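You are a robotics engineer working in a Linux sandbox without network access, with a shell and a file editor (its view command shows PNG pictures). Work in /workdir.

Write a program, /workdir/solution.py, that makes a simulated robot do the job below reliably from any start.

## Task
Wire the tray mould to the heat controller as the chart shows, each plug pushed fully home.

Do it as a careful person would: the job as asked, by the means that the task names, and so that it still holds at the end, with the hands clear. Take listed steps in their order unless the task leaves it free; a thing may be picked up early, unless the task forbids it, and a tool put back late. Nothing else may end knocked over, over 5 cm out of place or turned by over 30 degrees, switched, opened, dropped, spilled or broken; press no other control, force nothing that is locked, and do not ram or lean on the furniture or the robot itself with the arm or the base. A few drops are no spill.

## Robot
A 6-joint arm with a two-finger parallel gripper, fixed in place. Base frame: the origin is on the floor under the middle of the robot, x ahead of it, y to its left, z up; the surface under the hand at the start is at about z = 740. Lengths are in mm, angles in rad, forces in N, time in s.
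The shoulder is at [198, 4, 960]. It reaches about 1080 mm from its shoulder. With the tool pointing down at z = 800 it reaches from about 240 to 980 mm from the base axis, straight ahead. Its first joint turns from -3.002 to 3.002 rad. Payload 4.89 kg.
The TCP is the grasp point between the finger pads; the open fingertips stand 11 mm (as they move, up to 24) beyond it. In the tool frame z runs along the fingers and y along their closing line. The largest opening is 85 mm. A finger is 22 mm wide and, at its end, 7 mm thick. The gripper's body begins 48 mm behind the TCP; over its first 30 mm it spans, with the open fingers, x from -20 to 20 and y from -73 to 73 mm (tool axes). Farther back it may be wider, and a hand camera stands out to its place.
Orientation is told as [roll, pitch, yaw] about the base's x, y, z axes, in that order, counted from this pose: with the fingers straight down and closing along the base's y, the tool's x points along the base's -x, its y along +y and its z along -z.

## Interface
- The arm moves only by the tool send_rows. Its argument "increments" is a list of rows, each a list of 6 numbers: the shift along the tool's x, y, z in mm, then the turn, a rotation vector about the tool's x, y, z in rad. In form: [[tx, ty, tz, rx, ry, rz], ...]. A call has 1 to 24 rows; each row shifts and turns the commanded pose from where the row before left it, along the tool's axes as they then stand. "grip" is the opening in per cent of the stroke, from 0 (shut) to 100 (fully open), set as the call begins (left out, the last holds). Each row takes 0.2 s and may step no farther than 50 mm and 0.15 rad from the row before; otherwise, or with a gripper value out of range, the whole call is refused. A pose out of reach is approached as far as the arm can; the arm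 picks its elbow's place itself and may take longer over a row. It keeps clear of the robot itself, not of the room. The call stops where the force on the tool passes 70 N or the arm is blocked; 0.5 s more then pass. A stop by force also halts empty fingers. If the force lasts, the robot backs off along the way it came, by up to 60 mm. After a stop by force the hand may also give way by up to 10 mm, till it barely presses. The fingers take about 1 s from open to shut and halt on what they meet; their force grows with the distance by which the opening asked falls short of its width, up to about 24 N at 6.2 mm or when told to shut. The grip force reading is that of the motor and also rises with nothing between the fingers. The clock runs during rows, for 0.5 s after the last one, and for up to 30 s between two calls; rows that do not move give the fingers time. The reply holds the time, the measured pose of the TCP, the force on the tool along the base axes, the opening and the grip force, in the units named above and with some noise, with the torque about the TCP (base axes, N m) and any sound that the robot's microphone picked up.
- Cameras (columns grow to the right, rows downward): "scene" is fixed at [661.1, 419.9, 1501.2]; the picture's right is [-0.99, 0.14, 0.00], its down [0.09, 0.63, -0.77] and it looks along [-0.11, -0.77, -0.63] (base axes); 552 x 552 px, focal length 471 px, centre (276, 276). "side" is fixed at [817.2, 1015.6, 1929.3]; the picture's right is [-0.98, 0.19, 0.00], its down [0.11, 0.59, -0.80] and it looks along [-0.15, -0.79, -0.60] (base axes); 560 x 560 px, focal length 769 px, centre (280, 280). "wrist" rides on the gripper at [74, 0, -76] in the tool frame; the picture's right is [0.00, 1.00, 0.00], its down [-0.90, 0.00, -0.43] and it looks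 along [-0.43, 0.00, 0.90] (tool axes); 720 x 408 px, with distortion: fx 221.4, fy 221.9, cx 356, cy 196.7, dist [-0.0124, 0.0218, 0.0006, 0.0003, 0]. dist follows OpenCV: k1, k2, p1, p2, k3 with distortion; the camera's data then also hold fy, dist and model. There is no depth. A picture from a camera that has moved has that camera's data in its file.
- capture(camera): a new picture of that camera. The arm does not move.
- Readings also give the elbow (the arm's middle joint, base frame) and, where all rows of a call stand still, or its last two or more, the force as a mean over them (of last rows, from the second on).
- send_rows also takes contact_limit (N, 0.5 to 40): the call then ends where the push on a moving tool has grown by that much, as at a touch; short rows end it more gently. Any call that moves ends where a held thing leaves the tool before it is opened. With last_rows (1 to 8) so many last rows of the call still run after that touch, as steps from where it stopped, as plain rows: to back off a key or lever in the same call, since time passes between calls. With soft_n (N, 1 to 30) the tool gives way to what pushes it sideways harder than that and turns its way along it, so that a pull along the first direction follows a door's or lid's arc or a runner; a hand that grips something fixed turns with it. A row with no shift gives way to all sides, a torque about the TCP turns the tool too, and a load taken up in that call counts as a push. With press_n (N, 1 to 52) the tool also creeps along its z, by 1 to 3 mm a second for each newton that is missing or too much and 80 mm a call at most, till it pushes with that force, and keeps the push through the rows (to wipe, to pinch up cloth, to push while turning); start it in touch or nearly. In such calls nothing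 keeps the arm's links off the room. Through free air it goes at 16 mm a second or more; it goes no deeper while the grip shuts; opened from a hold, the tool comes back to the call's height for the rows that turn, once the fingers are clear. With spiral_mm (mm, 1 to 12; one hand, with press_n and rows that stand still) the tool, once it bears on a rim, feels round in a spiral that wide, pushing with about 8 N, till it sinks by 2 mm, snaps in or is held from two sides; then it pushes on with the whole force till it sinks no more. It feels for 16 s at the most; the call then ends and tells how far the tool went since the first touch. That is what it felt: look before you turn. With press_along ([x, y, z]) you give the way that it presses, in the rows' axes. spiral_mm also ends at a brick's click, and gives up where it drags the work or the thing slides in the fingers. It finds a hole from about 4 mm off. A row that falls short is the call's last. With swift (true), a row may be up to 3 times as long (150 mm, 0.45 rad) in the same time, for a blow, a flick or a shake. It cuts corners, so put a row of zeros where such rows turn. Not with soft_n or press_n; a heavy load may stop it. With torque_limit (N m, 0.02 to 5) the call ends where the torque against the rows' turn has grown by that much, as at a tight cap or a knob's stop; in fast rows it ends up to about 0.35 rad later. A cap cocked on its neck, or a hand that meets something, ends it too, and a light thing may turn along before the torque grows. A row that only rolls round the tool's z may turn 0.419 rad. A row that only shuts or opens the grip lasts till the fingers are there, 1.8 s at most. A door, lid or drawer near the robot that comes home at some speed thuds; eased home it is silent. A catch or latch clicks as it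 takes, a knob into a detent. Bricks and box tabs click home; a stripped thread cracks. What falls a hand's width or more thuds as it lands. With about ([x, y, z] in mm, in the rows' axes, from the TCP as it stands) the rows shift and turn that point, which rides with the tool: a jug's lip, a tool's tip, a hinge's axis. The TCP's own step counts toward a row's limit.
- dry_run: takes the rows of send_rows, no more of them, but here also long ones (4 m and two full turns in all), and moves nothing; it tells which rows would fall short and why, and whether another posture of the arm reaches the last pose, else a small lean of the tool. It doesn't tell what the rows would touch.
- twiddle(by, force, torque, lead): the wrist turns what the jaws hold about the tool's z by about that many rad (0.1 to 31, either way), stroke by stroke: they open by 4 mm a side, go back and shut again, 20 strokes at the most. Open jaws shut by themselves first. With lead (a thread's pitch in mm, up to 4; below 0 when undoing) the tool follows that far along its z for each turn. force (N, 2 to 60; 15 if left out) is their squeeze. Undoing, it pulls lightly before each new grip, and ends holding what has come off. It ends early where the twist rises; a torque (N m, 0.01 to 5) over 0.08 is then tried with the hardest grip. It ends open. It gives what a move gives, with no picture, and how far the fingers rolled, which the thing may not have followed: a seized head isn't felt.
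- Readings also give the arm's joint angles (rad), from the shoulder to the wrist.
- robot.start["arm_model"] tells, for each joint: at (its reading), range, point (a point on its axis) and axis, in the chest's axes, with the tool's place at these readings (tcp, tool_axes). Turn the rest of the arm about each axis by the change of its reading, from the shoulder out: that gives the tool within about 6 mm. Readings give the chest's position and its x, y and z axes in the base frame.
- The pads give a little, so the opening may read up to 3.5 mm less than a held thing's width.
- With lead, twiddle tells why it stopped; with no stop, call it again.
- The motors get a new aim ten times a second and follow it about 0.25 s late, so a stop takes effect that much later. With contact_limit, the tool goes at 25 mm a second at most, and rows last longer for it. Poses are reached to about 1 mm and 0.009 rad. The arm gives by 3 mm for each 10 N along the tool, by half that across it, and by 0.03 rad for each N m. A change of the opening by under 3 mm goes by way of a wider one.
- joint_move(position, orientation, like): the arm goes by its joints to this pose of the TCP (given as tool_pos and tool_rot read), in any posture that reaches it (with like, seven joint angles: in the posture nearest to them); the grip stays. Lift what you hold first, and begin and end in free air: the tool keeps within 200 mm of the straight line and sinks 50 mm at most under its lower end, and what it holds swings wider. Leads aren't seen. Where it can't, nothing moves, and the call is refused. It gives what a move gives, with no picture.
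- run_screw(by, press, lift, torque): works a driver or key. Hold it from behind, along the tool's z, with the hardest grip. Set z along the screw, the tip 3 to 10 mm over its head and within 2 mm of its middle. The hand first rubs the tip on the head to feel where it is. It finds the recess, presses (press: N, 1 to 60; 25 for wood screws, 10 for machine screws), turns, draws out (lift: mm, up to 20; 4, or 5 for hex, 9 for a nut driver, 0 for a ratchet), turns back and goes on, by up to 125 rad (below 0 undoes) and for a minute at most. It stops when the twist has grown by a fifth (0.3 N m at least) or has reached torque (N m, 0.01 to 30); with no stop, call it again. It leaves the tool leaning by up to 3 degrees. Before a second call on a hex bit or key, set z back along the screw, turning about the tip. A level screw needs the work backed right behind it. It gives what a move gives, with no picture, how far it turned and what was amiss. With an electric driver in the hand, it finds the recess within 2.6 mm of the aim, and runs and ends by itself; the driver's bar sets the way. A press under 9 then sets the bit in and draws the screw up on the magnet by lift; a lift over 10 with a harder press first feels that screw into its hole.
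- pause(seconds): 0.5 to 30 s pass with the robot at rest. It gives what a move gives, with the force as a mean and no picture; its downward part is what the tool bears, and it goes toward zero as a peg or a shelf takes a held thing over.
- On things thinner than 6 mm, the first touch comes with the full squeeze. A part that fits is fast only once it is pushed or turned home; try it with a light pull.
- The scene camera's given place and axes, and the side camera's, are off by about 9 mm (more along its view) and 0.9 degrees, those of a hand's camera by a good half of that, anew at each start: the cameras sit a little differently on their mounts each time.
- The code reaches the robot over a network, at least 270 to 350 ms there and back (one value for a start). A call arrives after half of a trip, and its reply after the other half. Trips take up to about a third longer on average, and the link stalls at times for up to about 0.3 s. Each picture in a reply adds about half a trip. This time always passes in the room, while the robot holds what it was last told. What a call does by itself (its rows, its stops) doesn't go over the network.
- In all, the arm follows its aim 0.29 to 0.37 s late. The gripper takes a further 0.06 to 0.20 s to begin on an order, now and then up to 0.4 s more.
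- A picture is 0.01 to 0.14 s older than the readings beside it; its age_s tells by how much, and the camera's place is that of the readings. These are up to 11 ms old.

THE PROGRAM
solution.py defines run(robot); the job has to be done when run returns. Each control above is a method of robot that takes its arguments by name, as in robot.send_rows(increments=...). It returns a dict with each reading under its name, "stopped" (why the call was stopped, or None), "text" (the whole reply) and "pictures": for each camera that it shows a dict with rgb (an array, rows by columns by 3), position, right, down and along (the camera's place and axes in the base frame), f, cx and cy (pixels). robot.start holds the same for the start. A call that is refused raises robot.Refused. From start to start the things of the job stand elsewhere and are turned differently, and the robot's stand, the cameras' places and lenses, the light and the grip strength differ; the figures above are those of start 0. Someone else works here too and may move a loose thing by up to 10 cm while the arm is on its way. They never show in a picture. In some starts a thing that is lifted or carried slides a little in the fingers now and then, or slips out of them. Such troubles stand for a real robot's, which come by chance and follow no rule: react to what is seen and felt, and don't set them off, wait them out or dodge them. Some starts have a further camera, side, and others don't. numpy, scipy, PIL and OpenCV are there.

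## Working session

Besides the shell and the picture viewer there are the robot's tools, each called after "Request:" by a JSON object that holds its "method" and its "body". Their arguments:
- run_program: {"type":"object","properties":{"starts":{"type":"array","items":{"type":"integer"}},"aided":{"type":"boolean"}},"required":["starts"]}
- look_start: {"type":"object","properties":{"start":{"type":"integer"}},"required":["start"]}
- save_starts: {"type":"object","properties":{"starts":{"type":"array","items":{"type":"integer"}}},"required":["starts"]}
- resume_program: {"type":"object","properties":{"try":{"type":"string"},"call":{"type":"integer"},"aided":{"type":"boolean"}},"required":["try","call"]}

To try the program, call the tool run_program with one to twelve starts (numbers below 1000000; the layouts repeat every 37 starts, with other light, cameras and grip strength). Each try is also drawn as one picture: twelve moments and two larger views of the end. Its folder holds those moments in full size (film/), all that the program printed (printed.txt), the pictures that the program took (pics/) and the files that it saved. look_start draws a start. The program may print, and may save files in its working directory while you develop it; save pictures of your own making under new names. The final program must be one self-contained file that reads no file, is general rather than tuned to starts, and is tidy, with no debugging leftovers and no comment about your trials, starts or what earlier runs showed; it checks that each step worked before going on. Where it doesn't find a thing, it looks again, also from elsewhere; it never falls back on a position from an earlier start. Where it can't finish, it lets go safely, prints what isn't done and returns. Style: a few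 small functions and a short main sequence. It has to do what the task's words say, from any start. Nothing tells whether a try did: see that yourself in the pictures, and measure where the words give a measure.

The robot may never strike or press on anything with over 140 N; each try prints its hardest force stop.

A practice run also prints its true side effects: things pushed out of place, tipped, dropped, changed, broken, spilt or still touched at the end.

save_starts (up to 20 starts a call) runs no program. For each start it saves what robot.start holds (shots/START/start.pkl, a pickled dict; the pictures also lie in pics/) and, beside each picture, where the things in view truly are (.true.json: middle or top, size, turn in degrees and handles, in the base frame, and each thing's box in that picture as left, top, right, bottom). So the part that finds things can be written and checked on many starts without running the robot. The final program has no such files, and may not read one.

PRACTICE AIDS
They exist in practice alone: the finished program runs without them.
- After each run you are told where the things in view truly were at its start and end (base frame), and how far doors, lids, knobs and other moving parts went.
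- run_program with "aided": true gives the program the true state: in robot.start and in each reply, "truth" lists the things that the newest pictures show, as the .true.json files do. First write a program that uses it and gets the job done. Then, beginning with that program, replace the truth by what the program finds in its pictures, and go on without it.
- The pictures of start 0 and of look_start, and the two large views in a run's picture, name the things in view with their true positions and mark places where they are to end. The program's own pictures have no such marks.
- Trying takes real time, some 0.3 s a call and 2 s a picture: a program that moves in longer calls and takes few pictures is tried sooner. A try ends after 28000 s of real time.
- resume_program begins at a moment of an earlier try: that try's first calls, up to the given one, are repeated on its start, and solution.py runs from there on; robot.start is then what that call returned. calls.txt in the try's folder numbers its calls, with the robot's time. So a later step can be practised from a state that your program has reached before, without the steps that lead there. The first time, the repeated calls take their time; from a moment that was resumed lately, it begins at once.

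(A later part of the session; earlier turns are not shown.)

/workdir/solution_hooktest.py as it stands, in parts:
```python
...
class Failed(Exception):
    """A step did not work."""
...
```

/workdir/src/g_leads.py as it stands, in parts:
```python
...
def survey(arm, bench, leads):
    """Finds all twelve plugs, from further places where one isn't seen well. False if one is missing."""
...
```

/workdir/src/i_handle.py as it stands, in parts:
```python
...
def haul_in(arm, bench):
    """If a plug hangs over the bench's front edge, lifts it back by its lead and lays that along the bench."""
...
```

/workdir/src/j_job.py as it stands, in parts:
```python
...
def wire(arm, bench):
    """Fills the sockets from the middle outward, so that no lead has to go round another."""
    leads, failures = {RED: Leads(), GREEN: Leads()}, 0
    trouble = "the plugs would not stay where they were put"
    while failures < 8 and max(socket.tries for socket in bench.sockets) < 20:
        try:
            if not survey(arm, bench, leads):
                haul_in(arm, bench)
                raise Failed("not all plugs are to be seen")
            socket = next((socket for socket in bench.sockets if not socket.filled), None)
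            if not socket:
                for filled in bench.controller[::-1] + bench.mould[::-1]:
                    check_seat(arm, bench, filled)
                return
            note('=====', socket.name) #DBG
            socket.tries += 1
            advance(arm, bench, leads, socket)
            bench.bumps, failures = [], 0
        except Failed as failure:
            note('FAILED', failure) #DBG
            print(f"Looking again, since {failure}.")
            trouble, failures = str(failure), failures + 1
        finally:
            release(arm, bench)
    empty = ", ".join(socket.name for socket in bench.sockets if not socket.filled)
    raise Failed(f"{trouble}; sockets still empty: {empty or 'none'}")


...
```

```bash
cd /workdir && sed -n 325,700p <(cat src/*.py)
```

```text
    return found


def find_rings(view, frame, kinds, reach, cell=0.25):
    """The rims of the sockets in a view, as pairs of a point on the panel and its pixel."""
    found = []
    for y, kind in zip(SOCKET_Y, kinds):
        ends = view.project(apply(frame, [[0, y, 0], [0, y + 1, 0], [0, y, 1]]))
        if np.linalg.svd(ends[1:] - ends[0])[1].min() < 0.6:
            continue
        patch = view.sample(view.rgb, apply(frame, face_points(y, 0, 11 + reach, 8 + reach, cell))).max(-1)
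        ridges = cv2.morphologyEx(patch, cv2.MORPH_TOPHAT, cv2.getStructuringElement(cv2.MORPH_ELLIPSE, (17, 17)))
        score, (dz, dy) = match(ridges, ring_pattern(face_points(0, 0, 11, 8, cell), kind))
        if score > 0.6:
            found.append(([0, y, 0], view.project(apply(frame, [0, y - dy * cell, -dz * cell]))))
    return found


def adjust(views, frames, finder, reach, noise, mount_play=1.0):
    """Fits both panels and the camera's mount to what the views show.

    Returns the frames, the mount's correction and the number of good sightings on each panel."""
    sightings = []
    for view, (index, kinds) in itertools.product(views, enumerate((MOULD_KINDS, CONTROLLER_KINDS))):
        found = finder(view, frames[index], kinds, reach)
        if found:
            sightings.append((view, index, *map(np.array, zip(*found))))

    def unpack(x):
        return [pose([*x[i:i + 2], x[12]], turn(x[i + 2])) for i in (6, 9)], nudge(x[:6])

    def misses(x):
        panels, correction = unpack(x)
        return [view.project(apply(panels[index], points), view.given @ correction) - pixels
                for view, index, points, pixels in sightings]

    guess = np.r_[np.zeros(6), frames[0][:2, 3], heading(frames[0]), frames[1][:2, 3], heading(frames[1]),
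                  BENCH_Z + SOCKET_HEIGHT]
    spread = np.r_[np.array([6, 6, 12, 0.015, 0.015, 0.015]) * mount_play, [100, 100, 0.2] * 2, 10 * mount_play]
    fit = least_squares(lambda x: np.concatenate([*(m.ravel() / noise for m in misses(x)), (x - guess) / spread]),
                        guess, x_scale=spread, loss="soft_l1").x
    good = [0, 0]
    for (_, index, _, _), miss in zip(sightings, misses(fit)):
        good[index] += int((np.linalg.norm(miss, axis=1) < 3 * noise).sum())
    for view in views:
        view.pose = view.given @ nudge(fit[:6])
    adjust.dbg = sightings, misses(fit), fit #DBG
    return *unpack(fit), good


# ---------------------------------------------------------------- the chart

def chart_rows(view, kind):
    """The lettering at both ends of each row of this colour: two boxes joined by a line."""
    mask = cv2.morphologyEx(np.uint8(kind * view.tint > 0.04), cv2.MORPH_CLOSE, np.ones((1, 15), np.uint8))
    upright = -np.sign(view.pose[2, 1])
    flat = np.float32([[12, 12], [468, 12], [468, 54], [12, 54]])
    rows = []
    for contour in cv2.findContours(mask, cv2.RETR_EXTERNAL, cv2.CHAIN_APPROX_NONE)[0]:
        hull, (_, _, width, height) = cv2.convexHull(contour), cv2.boundingRect(contour)
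        if width < max(100, 4 * height) or not 0.3 < cv2.contourArea(contour) / (cv2.contourArea(hull) + 1) < 0.8:
            continue
        corners = cv2.approxPolyN(np.float32(hull), 4).reshape(-1, 2)
        if len(corners) == 4:
            corners = corners if cv2.contourArea(corners, True) > 0 else corners[::-1]
            corners = np.roll(corners, -np.argmax(upright * (np.roll(corners, -1, 0) - corners)[:, 0]), 0)
            row = cv2.warpPerspective(view.rgb[..., 2], cv2.getPerspectiveTransform(corners, flat), (480, 66))
            rows.append((row[:, :140], row[:, -140:]))
    return rows


def likeness(box, label):
    """How well a socket's label matches the lettering in a box of the chart."""
    label = cv2.GaussianBlur(label, (0, 0), 1.2)
    return max(cv2.matchTemplate(box, cv2.resize(label, None, fx=wide, fy=high), cv2.TM_CCOEFF_NORMED).max()
               for wide in np.arange(0.8, 1.45, 0.05) for high in np.arange(0.8, 1.3, 0.06))


def assign(costs):
    """The cheapest choice of a different column for each row, and its lead over the next best."""
    rows, columns = costs.shape
    ranked = sorted((costs[range(rows), choice].sum(), choice)
                    for choice in itertools.permutations(range(columns), rows))
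    return list(ranked[0][1]), ranked[1][0] - ranked[0][0] if len(ranked) > 1 else np.inf


def read_chart(view, labels):
    """For each socket of the mould the controller's socket, or None if the chart isn't legible."""
    wiring = {}
    for kind in (RED, GREEN):
        rows, ends = chart_rows(view, kind), []
        if len(rows) != MOULD_KINDS.count(kind):
            return None
        for side, kinds in enumerate((MOULD_KINDS, CONTROLLER_KINDS)):
            sockets = np.flatnonzero(np.array(kinds) == kind)
            scores = np.array([[likeness(row[side], labels[side][i]) for i in sockets] for row in rows])
            best, margin = assign(-scores)
            note('chart', kind, side, scores[np.arange(3), best], margin) #DBG
            if margin < 0.08 or scores[np.arange(len(best)), best].min() < 0.6:
                return None
            ends.append(sockets[best].tolist())
        wiring.update(zip(*ends))
    return wiring


def socket_labels(views, frame, kinds):
    """The lettering above each socket, from the first view that has every label where it belongs, or None."""
    patches = [apply(frame, face_points(y, LABEL_Z, 17, 8.5, 0.5)) for y in SOCKET_Y]
    for view in views:
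        if all(kind * view.sample(view.tint, patch).mean() > 0.07 for kind, patch in zip(kinds, patches)):
            return [view.sample(view.rgb, patch)[..., 2] for patch in patches]
    return None


# ---------------------------------------------------------------- plugs

@dataclass(eq=False)
class Plug:
    kind: int
    frame: np.ndarray
    score: float = 0.0
    socket: "Socket" = None            # the one it is in, if any
    lead: np.ndarray = None            # points along its half of the lead
    overview: View = None              # the view of the whole bench that it was found in
    close_view: View = None

    @property
    def half(self):
        return PLUG_HALF[self.kind]


BOX_EDGES = np.array([c for c in itertools.product((-1.0, 0.0, 1.0), repeat=3) if c.count(0) == 1])


def outline(half, eye, count):
    """Points on the outline of a plug's body seen from the eye, and their outward normals."""
    inner = half - PLUG_ROUNDING
    middles, axes = BOX_EDGES * inner, BOX_EDGES == 0
    normals = np.cross(axes, middles - eye)
    normals *= (np.sign((normals * middles).sum(1)) / np.linalg.norm(normals, axis=1))[:, None]
    seen = (normals * middles >= 0).all(1)
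    points = middles + PLUG_ROUNDING * normals + np.linspace(-0.9, 0.9, count)[:, None, None] * axes * inner
    points, normals = points[:, seen].reshape(-1, 3), np.tile(normals[seen], (count, 1))
    beside_boot = (normals[:, 0] > -0.2) | (np.abs(points[:, 1]) > 5)
    return points[beside_boot], normals[beside_boot]


def plug_edges(view, plug, reach):
    """Along the plug's outline: how its freedoms move each point outward, how far out the
    picture has the edge, and how well it shows it (per mm; zero where it shows none)."""
    eye = apply(inverse(plug.frame), view.pose[:3, 3])
    pixel = apply(inverse(view.pose), plug.frame[:3, 3])[2] / view.focal[0]
    points, normals = outline(plug.half, eye, 9)
    offsets = np.arange(-reach - 3 * pixel, reach + 3 * pixel, pixel / 4)
    lines = apply(plug.frame, points[:, None] + offsets[:, None] * normals[:, None])
    rough, fine = (np.maximum(-ndimage.gaussian_filter1d(np.clip(plug.kind * view.sample(image, lines), 0, top),
                                                         2.5, order=1, mode="nearest"), 0)
                   for image, top in ((view.tint, 0.2), (view.chroma, 255)))
    nearest = np.argmax(rough * np.exp(-(offsets / offsets[0]) ** 2), 1)
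    found = offsets[nearest]
    for _ in range(3):
        weights = fine ** 2 * np.exp(-((offsets - found[:, None]) / (1.5 * pixel)) ** 2) + 1e-9
        found = weights @ offsets / weights.sum(1)
    clear = (rough[np.arange(len(rough)), nearest] > 0.004) & (np.abs(found) < reach + pixel)
    clear &= (normals[:, 0] < 0.2) | (plug.socket is None)
    return np.c_[normals, np.cross(points, normals)], found, clear / pixel


def fit_plug(views, plug, spread, reaches=(5, 3, 2)):
    """Fits the plug's outline to the views, each of its six freedoms within about spread.

    The score of the result is the share of the outline that was found."""
    change, spread = np.zeros(6), np.asarray(spread, float)
    for reach in reaches:
        moved = replace(plug, frame=plug.frame @ nudge(change))
        jacobian, found, sharp = map(np.concatenate, zip(*(plug_edges(view, moved, reach) for view in views)))
        step = np.zeros(6)
        for tolerance in (2 * reach, reach, reach / 2, reach / 2):
            trust = (sharp / (1 + ((found - jacobian @ step) / tolerance) ** 2)) ** 2
            step = np.linalg.solve(jacobian.T * trust @ jacobian + np.diag(spread ** -2),
                                   jacobian.T @ (trust * found) - change / spread ** 2)
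        change += step
    share = np.mean((sharp > 0) & (np.abs(found - jacobian @ step) * sharp < 1.5))
    fit_plug.dbg = jacobian, found - jacobian @ step, sharp #DBG
    return replace(plug, frame=plug.frame @ nudge(change), score=share)


def plug_scores(view, kind, frame, shifts):
    """How much the view looks like a plug at this frame, for each shift of it."""
    half = PLUG_HALF[kind]
    points, normals = outline(half, apply(inverse(frame), view.pose[:3, 3]), 4)
    parts = [np.r_[points - 2 * normals, grid([-9, 0, 9], 0, half[2])], points + 2.5 * normals,
             grid([-24.5, -22], 0, 2), grid([-31, -35], 0, 0), grid([24, 28], [-3, 3], 2).reshape(-1, 3),
             grid([-45, -22, 0, 22, 45], [-28, 28], -half[2]).reshape(-1, 3)]
    places = apply(frame, np.concatenate(parts)) + shifts[:, None]
    cuts = np.cumsum([len(part) for part in parts])[:-1]
    colour, foreign, light = view.probe(kind, places)
    body, around, boot, lead, pins, _ = (part.mean(1) for part in np.split(colour, cuts, 1))
    hidden = [part.mean(1) for part in np.split(foreign, cuts, 1)]
    light = np.split(light, cuts, 1)
    dark = np.clip(1.5 - 2 * light[2].mean(1) / (np.percentile(light[5], 75, axis=1) + 1), 0, 1)
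    return (1.3 * (body + 0.6 * hidden[0]) - 0.8 * around + 0.3 * np.maximum(dark * (1 - boot / 2), hidden[2] / 2)
            + 0.15 * (lead + hidden[3] / 2) - 0.15 * pins - 0.75)


def rear_signs(view, kind, frame):
    """How clearly a plug at this frame has a black boot and a thin lead behind it, and brass ahead."""
    boot = view.sample(view.light, apply(frame, grid([-25, -23, -21], [-1, 0, 1], 2))).mean()
    lead = view.probe(kind, apply(frame, grid([-35, -31], [-8, 0, 8], 1)))[0].mean(0)
    pins = view.sample(view.rgb, apply(frame, grid([21, 23, 25], [-6, -5, 5, 6], 2)))
    brass = np.clip(8 * (pins[..., :2].min(-1) - pins[..., 2]) / (pins.sum(-1) + 30), 0, 1).mean()
    return np.array([-np.log(boot + 10), lead @ [-0.3, 1, -0.3], brass * (kind == GREEN)])


def right_way_round(view, plug, earlier):
    """The plug, turned end for end if the view, or the earlier plugs near it, speak for that."""
    turned = plug.frame @ pose(rotation=turn(np.pi))
    signs = np.clip(rear_signs(view, plug.kind, plug.frame) - rear_signs(view, plug.kind, turned), -1, 1).sum()
    right_way_round.dbg = signs #DBG
    signs += np.clip(sum(other.frame[:3, 0] @ plug.frame[:3, 0] * np.exp(-(distance(other.frame, plug.frame) / 70) ** 2)
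                         for other in earlier), -0.9, 0.9)
    return plug if signs >= 0 else replace(plug, frame=turned)


def find_plugs(view, area, depth, width, kind):
    """The plugs that lie on the bench within these ranges of x and y of the frame area, clearest first."""
    places = apply(area, grid(np.arange(*depth, 2.0), np.arange(*width, 2.0), PLUG_HALF[kind][2]))
    bridged = cv2.morphologyEx(view.sample(view.colour(kind), places), cv2.MORPH_CLOSE, np.ones((5, 5)))
    blobs, count = ndimage.label(cv2.blur(bridged, (7, 7)) > 0.8)
    guesses = []
    for blob in range(1, count + 1):
        middles = places[blobs == blob]
        middles = middles[::len(middles) // 500 + 1]
        shifts = middles - middles.mean(0)
        for yaw in np.arange(0, 2 * np.pi, 0.2):
            frame = pose(middles.mean(0), turn(yaw))
            scores = plug_scores(view, kind, frame, shifts)
            guesses += [Plug(kind, pose(shifts[i]) @ frame, scores[i])
                        for i in np.argsort(-scores)[:30] if scores[i] > 0.4]
    guesses.sort(key=lambda plug: -plug.score)
    cores = np.array([apply(plug.frame, grid([-0.7, 0, 0.7], [-0.5, 0.5], 0) * plug.half) for plug in guesses])
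    plugs, free = [], np.ones(len(guesses), bool)
    while free.any():
        plugs.append(guesses[np.argmax(free)])
        free &= ~(np.abs(apply(inverse(plugs[-1].frame), cores)) < plugs[-1].half)[..., :2].all(3).any((1, 2))
    return plugs


# ---------------------------------------------------------------- getting to know the bench

@dataclass(eq=False)
class Socket:
    name: str
    kind: int
    frame: np.ndarray                  # that of a plug which is fully home in it
    partner: "Socket" = None           # the one that the chart joins it to
    filled: bool = False
    tries: int = 0                     # steps spent on filling it


class Bench:
    """The two panels and their sockets. Its frame lies on the bench top between the panels."""

    def __init__(self, panels):
        self.panels = panels
        self.frame = between(*panels)
        self.mould, self.controller = (
            [Socket(name, kind, panel @ pose([-PLUG_HALF[kind][0], y, 0])) for name, kind, y in zip(*row, SOCKET_Y)]
            for panel, row in zip(panels, ((MOULD_NAMES, MOULD_KINDS), (CONTROLLER_NAMES, CONTROLLER_KINDS))))
        self.sockets = [socket for pair in zip(self.mould[::-1], self.controller) for socket in pair]
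        face = grid([-3, 20], np.arange(-141, 142, 6), np.arange(-39, 40, 6)).reshape(-1, 3)
        self.faces = np.concatenate([apply(panel, face) for panel in panels])
        self.bumps = []                # points where the fingers have lately met something unseen

    def local(self, frame):
        return inverse(self.frame) @ frame

    def hides(self, view, frame):
        """Whether a panel stands between the camera and this place."""
        eye, place = self.local(view.pose)[:3, 3], self.local(frame)[:3, 3]
        return place[0] > -5 and abs(np.interp(0, [eye[0], place[0]], [eye[1], place[1]])) < 300


def between(mould, controller):
    ahead = mould[:3, 0] + controller[:3, 0]
    return pose((mould + controller)[:3, 3] / 2 - SOCKET_HEIGHT * UP, turn(np.arctan2(ahead[1], ahead[0])))


def panel_guesses(arm):
    """Where the panels may be: first from the pictures at hand, then from looking round."""
    spotted = [spot_panels(View(picture)) for picture in arm.robot.start["pictures"].values()]
    yield from sorted(spotted, key=lambda guess: -guess[0])
    for bearing in (0.0, -0.8, 0.0, 0.8):
        yield spot_panels(arm.look_from(hand(turn(bearing) @ [520, 0, BENCH_Z + 330], bearing, 0.5)))
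        yield spot_panels(arm.look("scene"))


def panel_views(arm, panel, mount):
    """Close views of a panel from all round. The first shows its labels best."""
    views = []
    for bearing, elevation, tilt, roll, away in PANEL_LOOKS:
        bearing, elevation, tilt, roll = np.radians([bearing, elevation, tilt, roll])
        camera = pose(-away * turn(bearing, elevation)[:, 0], turn(bearing, tilt, roll)[:, [1, 2, 0]])
        if arm.reaches(panel @ camera @ inverse(mount)):
            views.append(arm.look_from(panel @ camera @ inverse(mount)))
    return views


def find_bench(arm):
    """Measures the panels and the hand camera's mount. Returns the bench and its sockets' labels."""
    for score, panels in panel_guesses(arm):
        if score < 0.1:
            continue
        view = arm.look_from(between(*panels) @ hand([-160, 0, 215], 0, 0.45))
        score, panels = spot_panels(view)
        note('rough', score) #DBG
        if score < 0.2:
            continue
        panels, _, good = adjust([view], panels, find_labels, 40, 1.5, mount_play=0.01)
        if min(good) < 2:
            continue
        mount = inverse(arm.pose) @ view.given
        views = [panel_views(arm, panel, mount) for panel in panels]
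        for finder, reach, noise in ((find_labels, 30, 1.5), (find_labels, 8, 1.5),
                                     (find_rings, 4, 0.3), (find_rings, 2, 0.3)):
            panels, correction, good = adjust(views[0] + views[1], panels, finder, reach, noise)
        note('fine', good, adjust.dbg[2] * ([1]*3+[1000]*3+[1,1,57.296]*2+[1])) #DBG
        labels = list(map(socket_labels, views, panels, (MOULD_KINDS, CONTROLLER_KINDS)))
        if min(good) >= 12 and all(labels):
            arm.correction = correction
            keep('cal', panels, correction) #DBG
            return Bench(panels), labels
    raise Failed("the mould and the controller were not found")


def find_wiring(arm, bench, labels):
    """Gives each socket its partner from the chart behind the mould."""
    for position, lean in (([10, 150, 260], 1.3), ([-60, 150, 260], 1.35), ([30, 150, 310], 1.25),
                           ([-60, 0, 280], 1.35), ([-60, 280, 280], 1.35), ([-60, -150, 300], 1.35)):
        wiring = read_chart(arm.look_from(bench.frame @ hand(position, 0, lean)), labels)
        if wiring:
            for a, b in wiring.items():
                bench.mould[a].partner, bench.controller[b].partner = bench.controller[b], bench.mould[a]
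            return
    raise Failed("the chart could not be read")


# ---------------------------------------------------------------- which two plugs share a lead

def lead_costs(view, kind):
    """An image that is zero along leads of this kind and low where something may hide them."""
    tint = kind * cv2.GaussianBlur(view.tint, (0, 0), 0.6)
    ridge = np.clip(tint / np.maximum(cv2.dilate(tint, np.ones((5, 5))), 0.05), 0, 1)
    hidden = cv2.dilate(np.maximum(view.colour(-kind), view.light < 0.35 * np.median(view.light)), np.ones((3, 3)))
    return (1 - ridge) ** 2 * (1 - 0.8 * hidden)


def follow(view, costs, plug, bench_z, steps=31):
    """Ways from the plug to the middle of its lead, best first: rows of x, y, heading, cost and all points passed."""
    boot = apply(plug.frame, [BOOT_END, 0, 0])
    ways = np.array([[*apply(plug.frame, [BOOT_END, y, 0])[:2], heading(plug.frame) + np.pi, y * y / 8]
                     for y in np.arange(-4.5, 5, 1.5)])
    stride, bends = LEAD_LENGTH / 2 / steps, np.array([0, 1, -1, 2, -2, 3.5, -3.5, 6, -6, 9, -9]) * 0.055
    for step in range(steps):
        height = bench_z + LEAD_RADIUS + (boot[2] - bench_z - LEAD_RADIUS) * np.exp(-(step * stride / 110) ** 2)
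        ways = np.repeat(ways, len(bends), 0)
        ways[:, 2:4] += np.resize(np.c_[bends, 15 * bends ** 2], (len(ways), 2))
        for _ in range(2):
            ways[:, :2] += stride / 2 * np.c_[np.cos(ways[:, 2]), np.sin(ways[:, 2])]
            points = np.c_[ways[:, :2], np.full(len(ways), height)]
            ways[:, 3] += 2 * (1 - view.sample(1 - costs, points))
        ways = np.c_[ways, points][np.argsort(ways[:, 3])]
        distinct = np.unique(np.round(ways[:, :3] / [2.5, 2.5, 0.15]) @ [1e8, 1e4, 1], return_index=True)[1]
        ways = ways[np.sort(distinct)[:500]]
    return ways
```

```bash
cd /workdir && sed -n 700,990p <(cat src/*.py)
```

```text
def joining_cost(ways, others, slack):
    """The least cost of two half leads that meet, give or take slack in their length."""
    gap = others[None, :, :2] - ways[:, None, :2]
    bend = wrap(others[None, :, 2] + np.pi - ways[:, None, 2])
    middle, apart = ways[:, None, 2] + bend / 2, np.linalg.norm(gap, axis=2)
    aside = gap[..., 1] * np.cos(middle) - gap[..., 0] * np.sin(middle)
    cost = (aside / (2 + apart / 8)) ** 2 + 15 * bend ** 2 / (1 + apart / 8) + 4 * np.log1p((apart / slack) ** 2)
    return (ways[:, None, 3] + others[None, :, 3] + cost + apart / 10).min()


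def trace(view, plugs, bench_z):
    """Notes where each plug's lead runs. Returns for each two plugs the cost of taking them for one lead's ends."""
    costs = lead_costs(view, plugs[0].kind)
    ways = [follow(view, costs, plug, bench_z) for plug in plugs]
    for plug, way in zip(plugs, ways):
        plug.lead = way[0, 4:].reshape(-1, 3)
    table = np.zeros((len(plugs), len(plugs)))
    for i, j in itertools.combinations(range(len(plugs)), 2):
        slack = 30 if plugs[i].socket or plugs[j].socket else 10
        table[i, j] = table[j, i] = joining_cost(ways[i], ways[j], slack) - ways[i][0, 3] - ways[j][0, 3]
    trace.dbg = ways #DBG
    return np.minimum(table, 30)


class Leads:
    """The six plugs of one kind, followed from look to look, and the cost of each way to pair them."""

    def __init__(self):
        self.plugs, self.costs = [], np.zeros(len(PAIRINGS))
        self.handled = None            # the index of the plug that the hand has moved since the last look

    def update(self, view, plugs, bench_z):
        costs = self.carried_over(plugs) if self.plugs else 0.0
        trust = 0.25 if any(plug.socket for plug in plugs) else 0.5
        traced = trace(view, plugs, bench_z)[range(6), PAIRINGS].sum(1) / 2
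        note('pairing', plugs[0].kind, 'kept', np.argmin(costs), np.ptp(np.sort(costs + 0 * traced)[:2]), 'traced', np.argmin(traced), np.ptp(np.sort(traced)[:2]), 'min score', min(p.score for p in plugs)) #DBG
        self.plugs, self.costs, self.handled = plugs, costs + trust * traced, None

    def carried_over(self, plugs):
        """The costs for the plugs as they lie now. Plugs mostly stay put unless their lead was handled."""
        marks = [np.array([apply(plug.frame, grid([-20, 20], 0, 0)).ravel() for plug in some])
                 for some in (self.plugs, plugs)]
        moved = np.linalg.norm(marks[0][:, None] - marks[1], axis=2) / np.sqrt(2)
        still, shifted = ((1 + (moved / scale) ** 2) ** -2 / scale ** 2 for scale in (5, 50))
        orders = np.array(list(itertools.permutations(range(6))))
        costs = dict.fromkeys(map(tuple, PAIRINGS), np.inf)
        for pairing, cost in zip(PAIRINGS, self.costs - self.costs.min()):
            stirred = np.where(pairing == self.handled, 0.8, 0.1) * [1e-4 if p.socket else 1 for p in self.plugs]
            surprise = -np.log(still + stirred[:, None] * (shifted - still))[range(6), orders].sum(1)
            for order, total in zip(orders, cost + surprise):
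                renamed = tuple(order[pairing[np.argsort(order)]])
                costs[renamed] = min(costs[renamed], total)
        return np.array(list(costs.values()))

    def other_end(self, plug):
        """The plug at the other end of this one's lead, and how much more any other would cost."""
        ends = PAIRINGS[:, self.plugs.index(plug)]
        best = ends[np.argmin(self.costs)]
        return self.plugs[best], self.costs[ends != best].min() - self.costs.min()


def plugs_in_view(view, bench, kind, earlier):
    """The plugs of a kind in their sockets, then the loose ones; six at the most."""
    top = grid([-12, -6, 0, 6], [-5, 0, 5], PLUG_HALF[kind][2])
    seated = [Plug(kind, socket.frame, 1.0, socket) for socket in bench.sockets if socket.kind == kind
              and socket.filled and view.probe(kind, apply(socket.frame, top))[0].mean() > 0.5]
    loose = [replace(fit_plug([view], plug, LYING, (4, 3)), score=plug.score, overview=view)
             for plug in find_plugs(view, bench.frame, (-440, 70), (-640, 640), kind)
             if not bench.hides(view, plug.frame) and not any(covers(view, other, plug) for other in seated)]
    return (seated + [right_way_round(view, plug, earlier) for plug in loose])[:6]


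def covers(view, plug, other):
    """Whether the other plug is seen through this one, and so is only its image."""
    sight = np.linspace(view.pose[:3, 3], other.frame[:3, 3], 200)
    return (np.abs(apply(inverse(plug.frame), sight)) < plug.half + 2).all(1).any()


def survey(arm, bench, leads):
    """Finds all twelve plugs, from further places where one isn't seen well. False if one is missing."""
    best = {kind: (0.0, None, None) for kind in leads}
    for position, lean in SURVEY_LOOKS:
        view = arm.look_from(bench.frame @ hand(position, 0, lean), opening=85)
        keep('over') #DBG
        for kind in leads:
            plugs = plugs_in_view(view, bench, kind, leads[kind].plugs)
            clarity = min(plug.score for plug in plugs) if len(plugs) == 6 else 0.0
            best[kind] = max(best[kind], (clarity, view, plugs), key=lambda seen: seen[0])
        if min(seen[0] for seen in best.values()) > 0.58:
            break
    if not all(plugs for _, _, plugs in best.values()):
        return False
    for kind, (_, view, plugs) in best.items():
        leads[kind].update(view, plugs, bench.frame[2, 3])
    for socket in bench.sockets:
        socket.filled = any(plug.socket is socket for plug in leads[socket.kind].plugs)
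    audit(bench, leads) #DBG
    return True


def overhangs(view, bench):
    """Places and inward headings, on the bench, of the leads whose end runs off its front edge."""
    points = grid(BENCH_EDGE + np.arange(-75, 27, 1.5), np.arange(-560, 560, 1.5), LEAD_RADIUS)
    for kind in (RED, GREEN):
        parts, count = ndimage.label(view.probe(kind, apply(bench.frame, points))[0] > 0.5, np.ones((3, 3)))
        for part in (parts == label for label in range(1, count + 1)):
            if points[part][:, 0].min() < BENCH_EDGE - 10 and ndimage.label(part[-1])[1] == 1:
                inner, outer = (points[row][part[row]].mean(0) for row in (-1, -14))
                yield (inner + outer) / 2, np.arctan2(inner[1] - outer[1], inner[0] - outer[0])


# ---------------------------------------------------------------- choosing a grip

@dataclass
class Grip:
    tool: np.ndarray                   # the tool's pose in the plug's frame
    width: float


def fingertip(opening):
    """How far the fingertips stand beyond the TCP."""
    return 24 - (opening / 2 - 4.7) ** 2 / 114


def side_grip(plug, lean=0.25, along=-1.0, lift=0.0):
    """By its two sides, with the pins free."""
    tips = [along, 0, 1.5 + lift + 11 * np.sin(lean) - plug.half[2]]
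    return Grip(hand(tips, 0, lean) @ pose([0, 0, -fingertip(2 * plug.half[1])]), 2 * plug.half[1])


def boot_grip(plug):
    """By the boot, so that the fingers can push against the back of the body."""
    return Grip(side_grip(plug, 0.0, -plug.half[0] - 13, -4.0 if plug.socket else -0.5).tool, BOOT_WIDTH)


def end_grips():
    """By the ends of the body, above the boot and the pins: this needs no room beside the plug."""
    return [Grip(hand([0, 0, 0], side * np.pi / 2, lean) @ pose([aside, 0, -5.3 - fingertip(PLUG_LENGTH)]), PLUG_LENGTH)
            for lean, aside in ((0.5, 1), (-0.5, -1), (0.3, 4), (-0.3, -4)) for side in (1, -1)]


def clutter(plug, along=0.0):
    """The share of the bench on both sides of a plug that leads or other plugs cover."""
    sides = np.outer([-1, 1], plug.half[1] + np.arange(4, 14, 2)).ravel()
    red, green, _ = plug.close_view.probe(RED, apply(plug.frame, grid(along + np.arange(-13, 14, 2), sides, 0)))
    return (red + green).mean()


def side_grips(plug):
    """The grips that clear the leads beside the plug come first; the others keep above them."""
    lifts = {along: 3.7 * (clutter(plug, along) > 0.03) for along in (-1.0, -7.0, 2.0)}
    return [side_grip(plug, lean, along, lifts[along])
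            for lean in (0.25, 0.42) for along in sorted(lifts, key=lifts.get)]


def obstacles(bench, plugs):
    points = [bench.faces, *bench.bumps]
    for plug in plugs:
        body = grid(np.linspace(-1, 1, 5), np.linspace(-1, 1, 3), [0, 1]).reshape(-1, 3) * (plug.half - 0.5)
        ends = [[x, side * y, 2] for x, y in ((BOOT_END, 3), (-22, 4.5), (23, 6.5), (PIN_TIP, 6.5)) for side in (-1, 1)]
        points.append(apply(plug.frame, np.r_[body, ends]))
    return np.concatenate(points)


def room(frame, grip, points):
    """How far the hand keeps from the points when it takes a plug at this frame."""
    half = (grip.width + FINGER_PLAY) / 2
    x, y, z = apply(inverse(frame @ grip.tool), points).T
    # Fingertips, fingers, knuckles, links, body and camera: from x, to x, half width, from height.
    parts = np.array([[-11, 11, half + 7.5, 0], [-11, 11, half + 12, 12], [-20, 20, half + 32, 38],
                      [-20, 20, 60, 55], [-20, 20, 68, 68], [-60, 105, 48, 78]]).T[..., None]
    return np.max([parts[0] - x, x - parts[1], np.abs(y) - parts[2], parts[3] + z - fingertip(grip.width)], 0).min()


def first_grip(arm, grips, frames, points, least=0.0):
    """The first of the grips that has the least room asked, and is within reach, at all of these frames."""
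    return next((grip for grip in grips if all(room(frame, grip, points) > least for frame in frames)
                 and all(arm.reaches(frame @ grip.tool) for frame in frames)), None)


def under_lead(bench, frame, socket, margin=55):
    """Whether a plug at this frame would lie under the leads from this socket and the filled ones."""
    x, y = bench.local(frame)[:2, 3]
    span = [bench.local(other.frame)[1, 3] for other in bench.sockets if other.filled or other is socket]
    return bool(span) and x > -145 - margin and max(min(span) - y, y - max(span)) < margin + x / 4


def within(points, plug, margin=3):
    """Which of the points lie over or under the plug."""
    return (np.abs(apply(inverse(plug.frame), points)) < plug.half + margin)[:, :2].all(1)


def lies_on(other, plug, length=0):
    """Whether the other plug, or this length of its lead, seems to lie on top of the plug's lead."""
    view = plug.overview
    lead, tail = (ndimage.zoom(points, (6, 1), order=1, mode="nearest") for points in (plug.lead, other.lead))
    tail = tail[:1 + int(len(tail) * length / (LEAD_LENGTH / 2))]
    met = within(lead, other) | (cdist(view.project(lead), view.project(tail)).min(1) < 1.5)
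    return not other.socket and (met & (other.kind * view.sample(view.tint, lead) > -0.03)).any()


def swept_by(bench, other, plug):
    """Whether the other plug lies just in front of this one's lead, where its slack will bulge out."""
    gaps = other.frame[:3, 3] - plug.lead[len(plug.lead) // 4:]
    return ((np.linalg.norm(gaps, axis=1) < 30) & (gaps @ bench.frame[:3, 0] < -5)).any()


def covered(plug):
    """Whether something lies on the plug, whose top is otherwise evenly lit."""
    top = grid(np.linspace(-1, 1, 14), np.linspace(-1, 1, 10), 1) * (plug.half - [4, 3.5, 0])
    colour, _, light = plug.close_view.probe(plug.kind, apply(plug.frame, top))
    low, high = np.percentile(colour * light, [4, 75])
    return low < 0.8 * high


def tangle_cost(plug, laid, neighbours):
    """How much the plug and its lead would lie on or across the others, were it laid down like this."""
    way = np.linspace(laid.frame[:3, 3], plug.frame[:3, 3], len(plug.lead))
    slack = plug.lead + way - way[-1]
    lead = np.r_[slack, np.linspace(slack[0], slack[-1], len(slack))]
    loose = [other for other in neighbours if not other.socket]
    return (80 * sum(within(lead, other, 6).any() for other in loose)
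            + 25 * sum(cdist(way[:, :2], other.lead[:, :2]).min() < 5 for other in loose)
            + 60 * sum(within(other.lead, laid, margin).any() for other in neighbours for margin in (3, 10))
            + 300 * clutter(laid))


def free_places(bench, plug, anchor, neighbours, socket):
    """Frames where the plug could be laid and, once the socket is filled, be taken by its sides; best first."""
    places, here, points = [], bench.local(plug.frame), obstacles(bench, neighbours)
    yaw = np.clip(heading(here), -1.75, 1.75)
    tether = max(distance(plug.frame, anchor.frame), LEAD_LENGTH + (-40 if anchor.socket else 40))
    for x, y in here[:2, 3] + grid(np.arange(-150, 151, 10), np.arange(-90, 91, 15)).reshape(-1, 2):
        frame = bench.frame @ pose([x, y, plug.half[2]], turn(yaw))
        shift, drag = distance(frame, plug.frame), max(distance(frame, anchor.frame) - tether, 0)
        if (BENCH_EDGE + 60 < x < -80 and drag < (30 if anchor.socket else 90) and shift > 25
                and not under_lead(bench, frame, socket)):
            space = min(room(frame, side_grip(plug), points), 20)
            cost = (shift + 2 * drag - 4 * space - 15 * min(space, 5) + 60 * under_lead(bench, frame, socket, 72)
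                    + 1.2 * max(220 - abs(y), 0) + 1.5 * max(BENCH_EDGE + 115 - x, 0)
                    + tangle_cost(plug, replace(plug, frame=frame), neighbours))
            places.append((cost, frame))
    return [frame for _, frame in sorted(places, key=lambda place: place[0])]


# ---------------------------------------------------------------- handling a plug

def clear_height(bench, tool, height=125.0):
    """The tool's pose, raised if need be until the hand is clear of all plugs and leads."""
    return raised(tool, max(height - bench.local(tool)[2, 3], 0))


def postures(view, bench, plug):
    """Fits of a plug to a close view and its overview: on the bench, or on top of something."""
    sight = plug.overview.pose[:3, 3] - plug.frame[:3, 3]
    for height, spread, doubt in ((0, LYING, 0.0), (7, FREE, 0.15), (15, FREE, 0.15)):
        x, y = bench.local(pose(sight * height / sight[2]) @ plug.frame)[:2, 3]
        for found in find_plugs(view, raised(bench.frame, height), (x - 14, x + 14), (y - 14, y + 14), plug.kind)[:1]:
            fit = fit_plug([view, plug.overview], found, spread)
            yield replace(fit, score=fit.score - doubt)


def look_closely(arm, bench, plug):
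    """Gives a loose plug its close view, and from that a better place."""
    if plug.close_view:
        return
    x, y = bench.local(plug.frame)[:2, 3]
    looks = [bench.frame @ hand([min(x + 45, 0), y, 125], 0, lean) for lean in (0.2, 0.45)]
    view = arm.look_from(next(filter(arm.reaches, looks), looks[-1]))
    keep('close', replace(plug)) #DBG
    best = max(postures(view, bench, plug), key=lambda fit: fit.score, default=None)
    if not best:
        raise Failed("a plug is no longer where it was")
    plug.frame, plug.close_view = right_way_round(view, best, [plug]).frame, view
    note('close', vec(bench.local(plug.frame)), plug.half[2], best.score, 'way', right_way_round.dbg) #DBG


def take(arm, bench, plug, grip):
    """Shuts the fingers on a plug. Returns the plug's frame in the tool's."""
    above = plug.frame @ grip.tool @ pose([0, 0, -28])
    nearer = arm.look_from(clear_height(bench, above), above, opening=max(grip.width, 2 * plug.half[1]) + FINGER_PLAY)
    seen = fit_plug([plug.close_view, nearer], plug, SEATED if plug.socket else FREE)
    keep('above', replace(seen)) #DBG
    note('above', vec(inverse(plug.frame) @ seen.frame), seen.score, fit_plug([nearer], seen, HELD).score, 'grip', vec(grip.tool @ pose([0, 0, 23.5], FINGERS_DOWN))) #DBG
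    if fit_plug([nearer], seen, HELD).score < 0.35:
        raise Failed("a plug is no longer where it was")
    frame = seen.frame
    if bench.local(frame)[2, 3] < plug.half[2] + 1.5:
        frame = pose([*frame[:2, 3], bench.frame[2, 3] + plug.half[2]], turn(heading(frame)))
```

View /workdir/runs/024_start230/film.png

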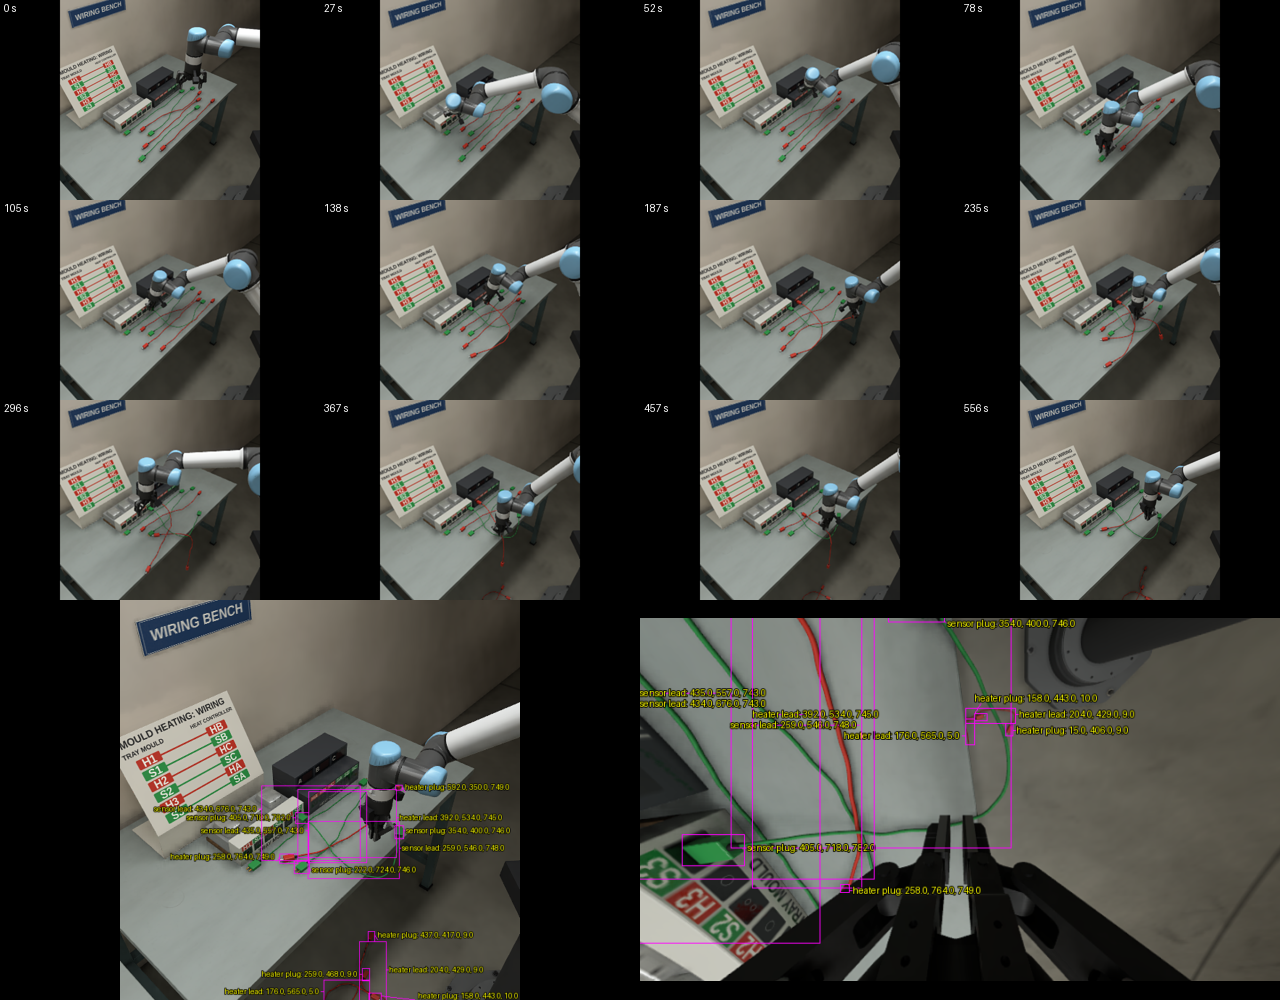

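```bash
cd /workdir && cp -r src src_024 && cp src_023/g_leads.py src/g_leads.py && cp src_023/i_handle.py src/i_handle.py && python - <<'E'
p='/workdir/src/j_job.py'
t=open(p).read()
old='''            if not survey(arm, bench, leads):
                haul_in(arm, bench)
                raise Failed("not all plugs are to be seen")
'''
assert old in t
open(p,'w').write(t.replace(old,"            survey(arm, bench, leads)\n"))
E
diff -r src_023 src; python final.py && python -c "import solution" && python -c "print([ (s,s%37) for s in range(259,300)])"; cat t32.py
```

```text
diff -r src_023/h_grips.py src/h_grips.py
90a91,96
> def swept_by(bench, other, plug):
>     """Whether the other plug lies just in front of this one's lead, where its slack will bulge out."""
>     gaps = other.frame[:3, 3] - plug.lead[len(plug.lead) // 4:]
>     return ((np.linalg.norm(gaps, axis=1) < 30) & (gaps @ bench.frame[:3, 0] < -5)).any()
> 
> 
diff -r src_023/j_job.py src/j_job.py
28c28,29
<         uppermost = not any(lies_on(other, plug, 130) for other in others(leads, plug))
---
>         uppermost = not any(lies_on(other, plug, 130) for other in others(leads, plug)
>                             if distance(other.frame, plug.frame) < 300)
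57c58
<             margin = 105 if lies_on(other, plug, 130) else 21
---
>             margin = 105 if lies_on(other, plug, 130) or swept_by(bench, other, plug) else 21
unused ['run']
lines 1224 long []
dbg []
[(259, 0), (260, 1), (261, 2), (262, 3), (263, 4), (264, 5), (265, 6), (266, 7), (267, 8), (268, 9), (269, 10), (270, 11), (271, 12), (272, 13), (273, 14), (274, 15), (275, 16), (276, 17), (277, 18), (278, 19), (279, 20), (280, 21), (281, 22), (282, 23), (283, 24), (284, 25), (285, 26), (286, 27), (287, 28), (288, 29), (289, 30), (290, 31), (291, 32), (292, 33), (293, 34), (294, 35), (295, 36), (296, 0), (297, 1), (298, 2), (299, 3)]
from lib import *
from multiprocessing import Pool
def one(d):
    r=Plain(os.path.basename(d));i=r.overs()[-1];v=r.view(i)
    top=grid(np.arange(-260,30,1.5),np.arange(-330,330,1.5),42)
    im=u8(v.sample(v.rgb,apply(r.B,top))*150/np.percentile(v.rgb,70)).copy()
    cv2.putText(im,r.name[9:],(2,14),0,.5,(255,255,0))
    out=[]
    for s in r.bench.mould+r.bench.controller:
        J=[j for j in range(i+1,len(r.F)) if abs(r.eye(j)[1]-r.bench.local(s.frame)[1,3])<12 and r.eye(j)[2]>170]
        if not J: out.append('?');continue
        w=r.view(J[-1]);p=fit_plug([w],Plug(s.kind,s.frame,socket=s,close_view=w),SEATED,(9,5,3,2))
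        out.append('%.1f'%(inverse(s.frame)@p.frame)[0,3])
    return im,r.name+' extra pics %d  '%(len(r.F)-i-13)+' '.join(out)
D=sorted(glob.glob('/workdir/runs/'+sys.argv[1]))
with Pool(4) as P: R=P.map(one,D)
print('\n'.join(t for _,t in R));sheet([i for i,_ in R],3,'v/end.png')
```

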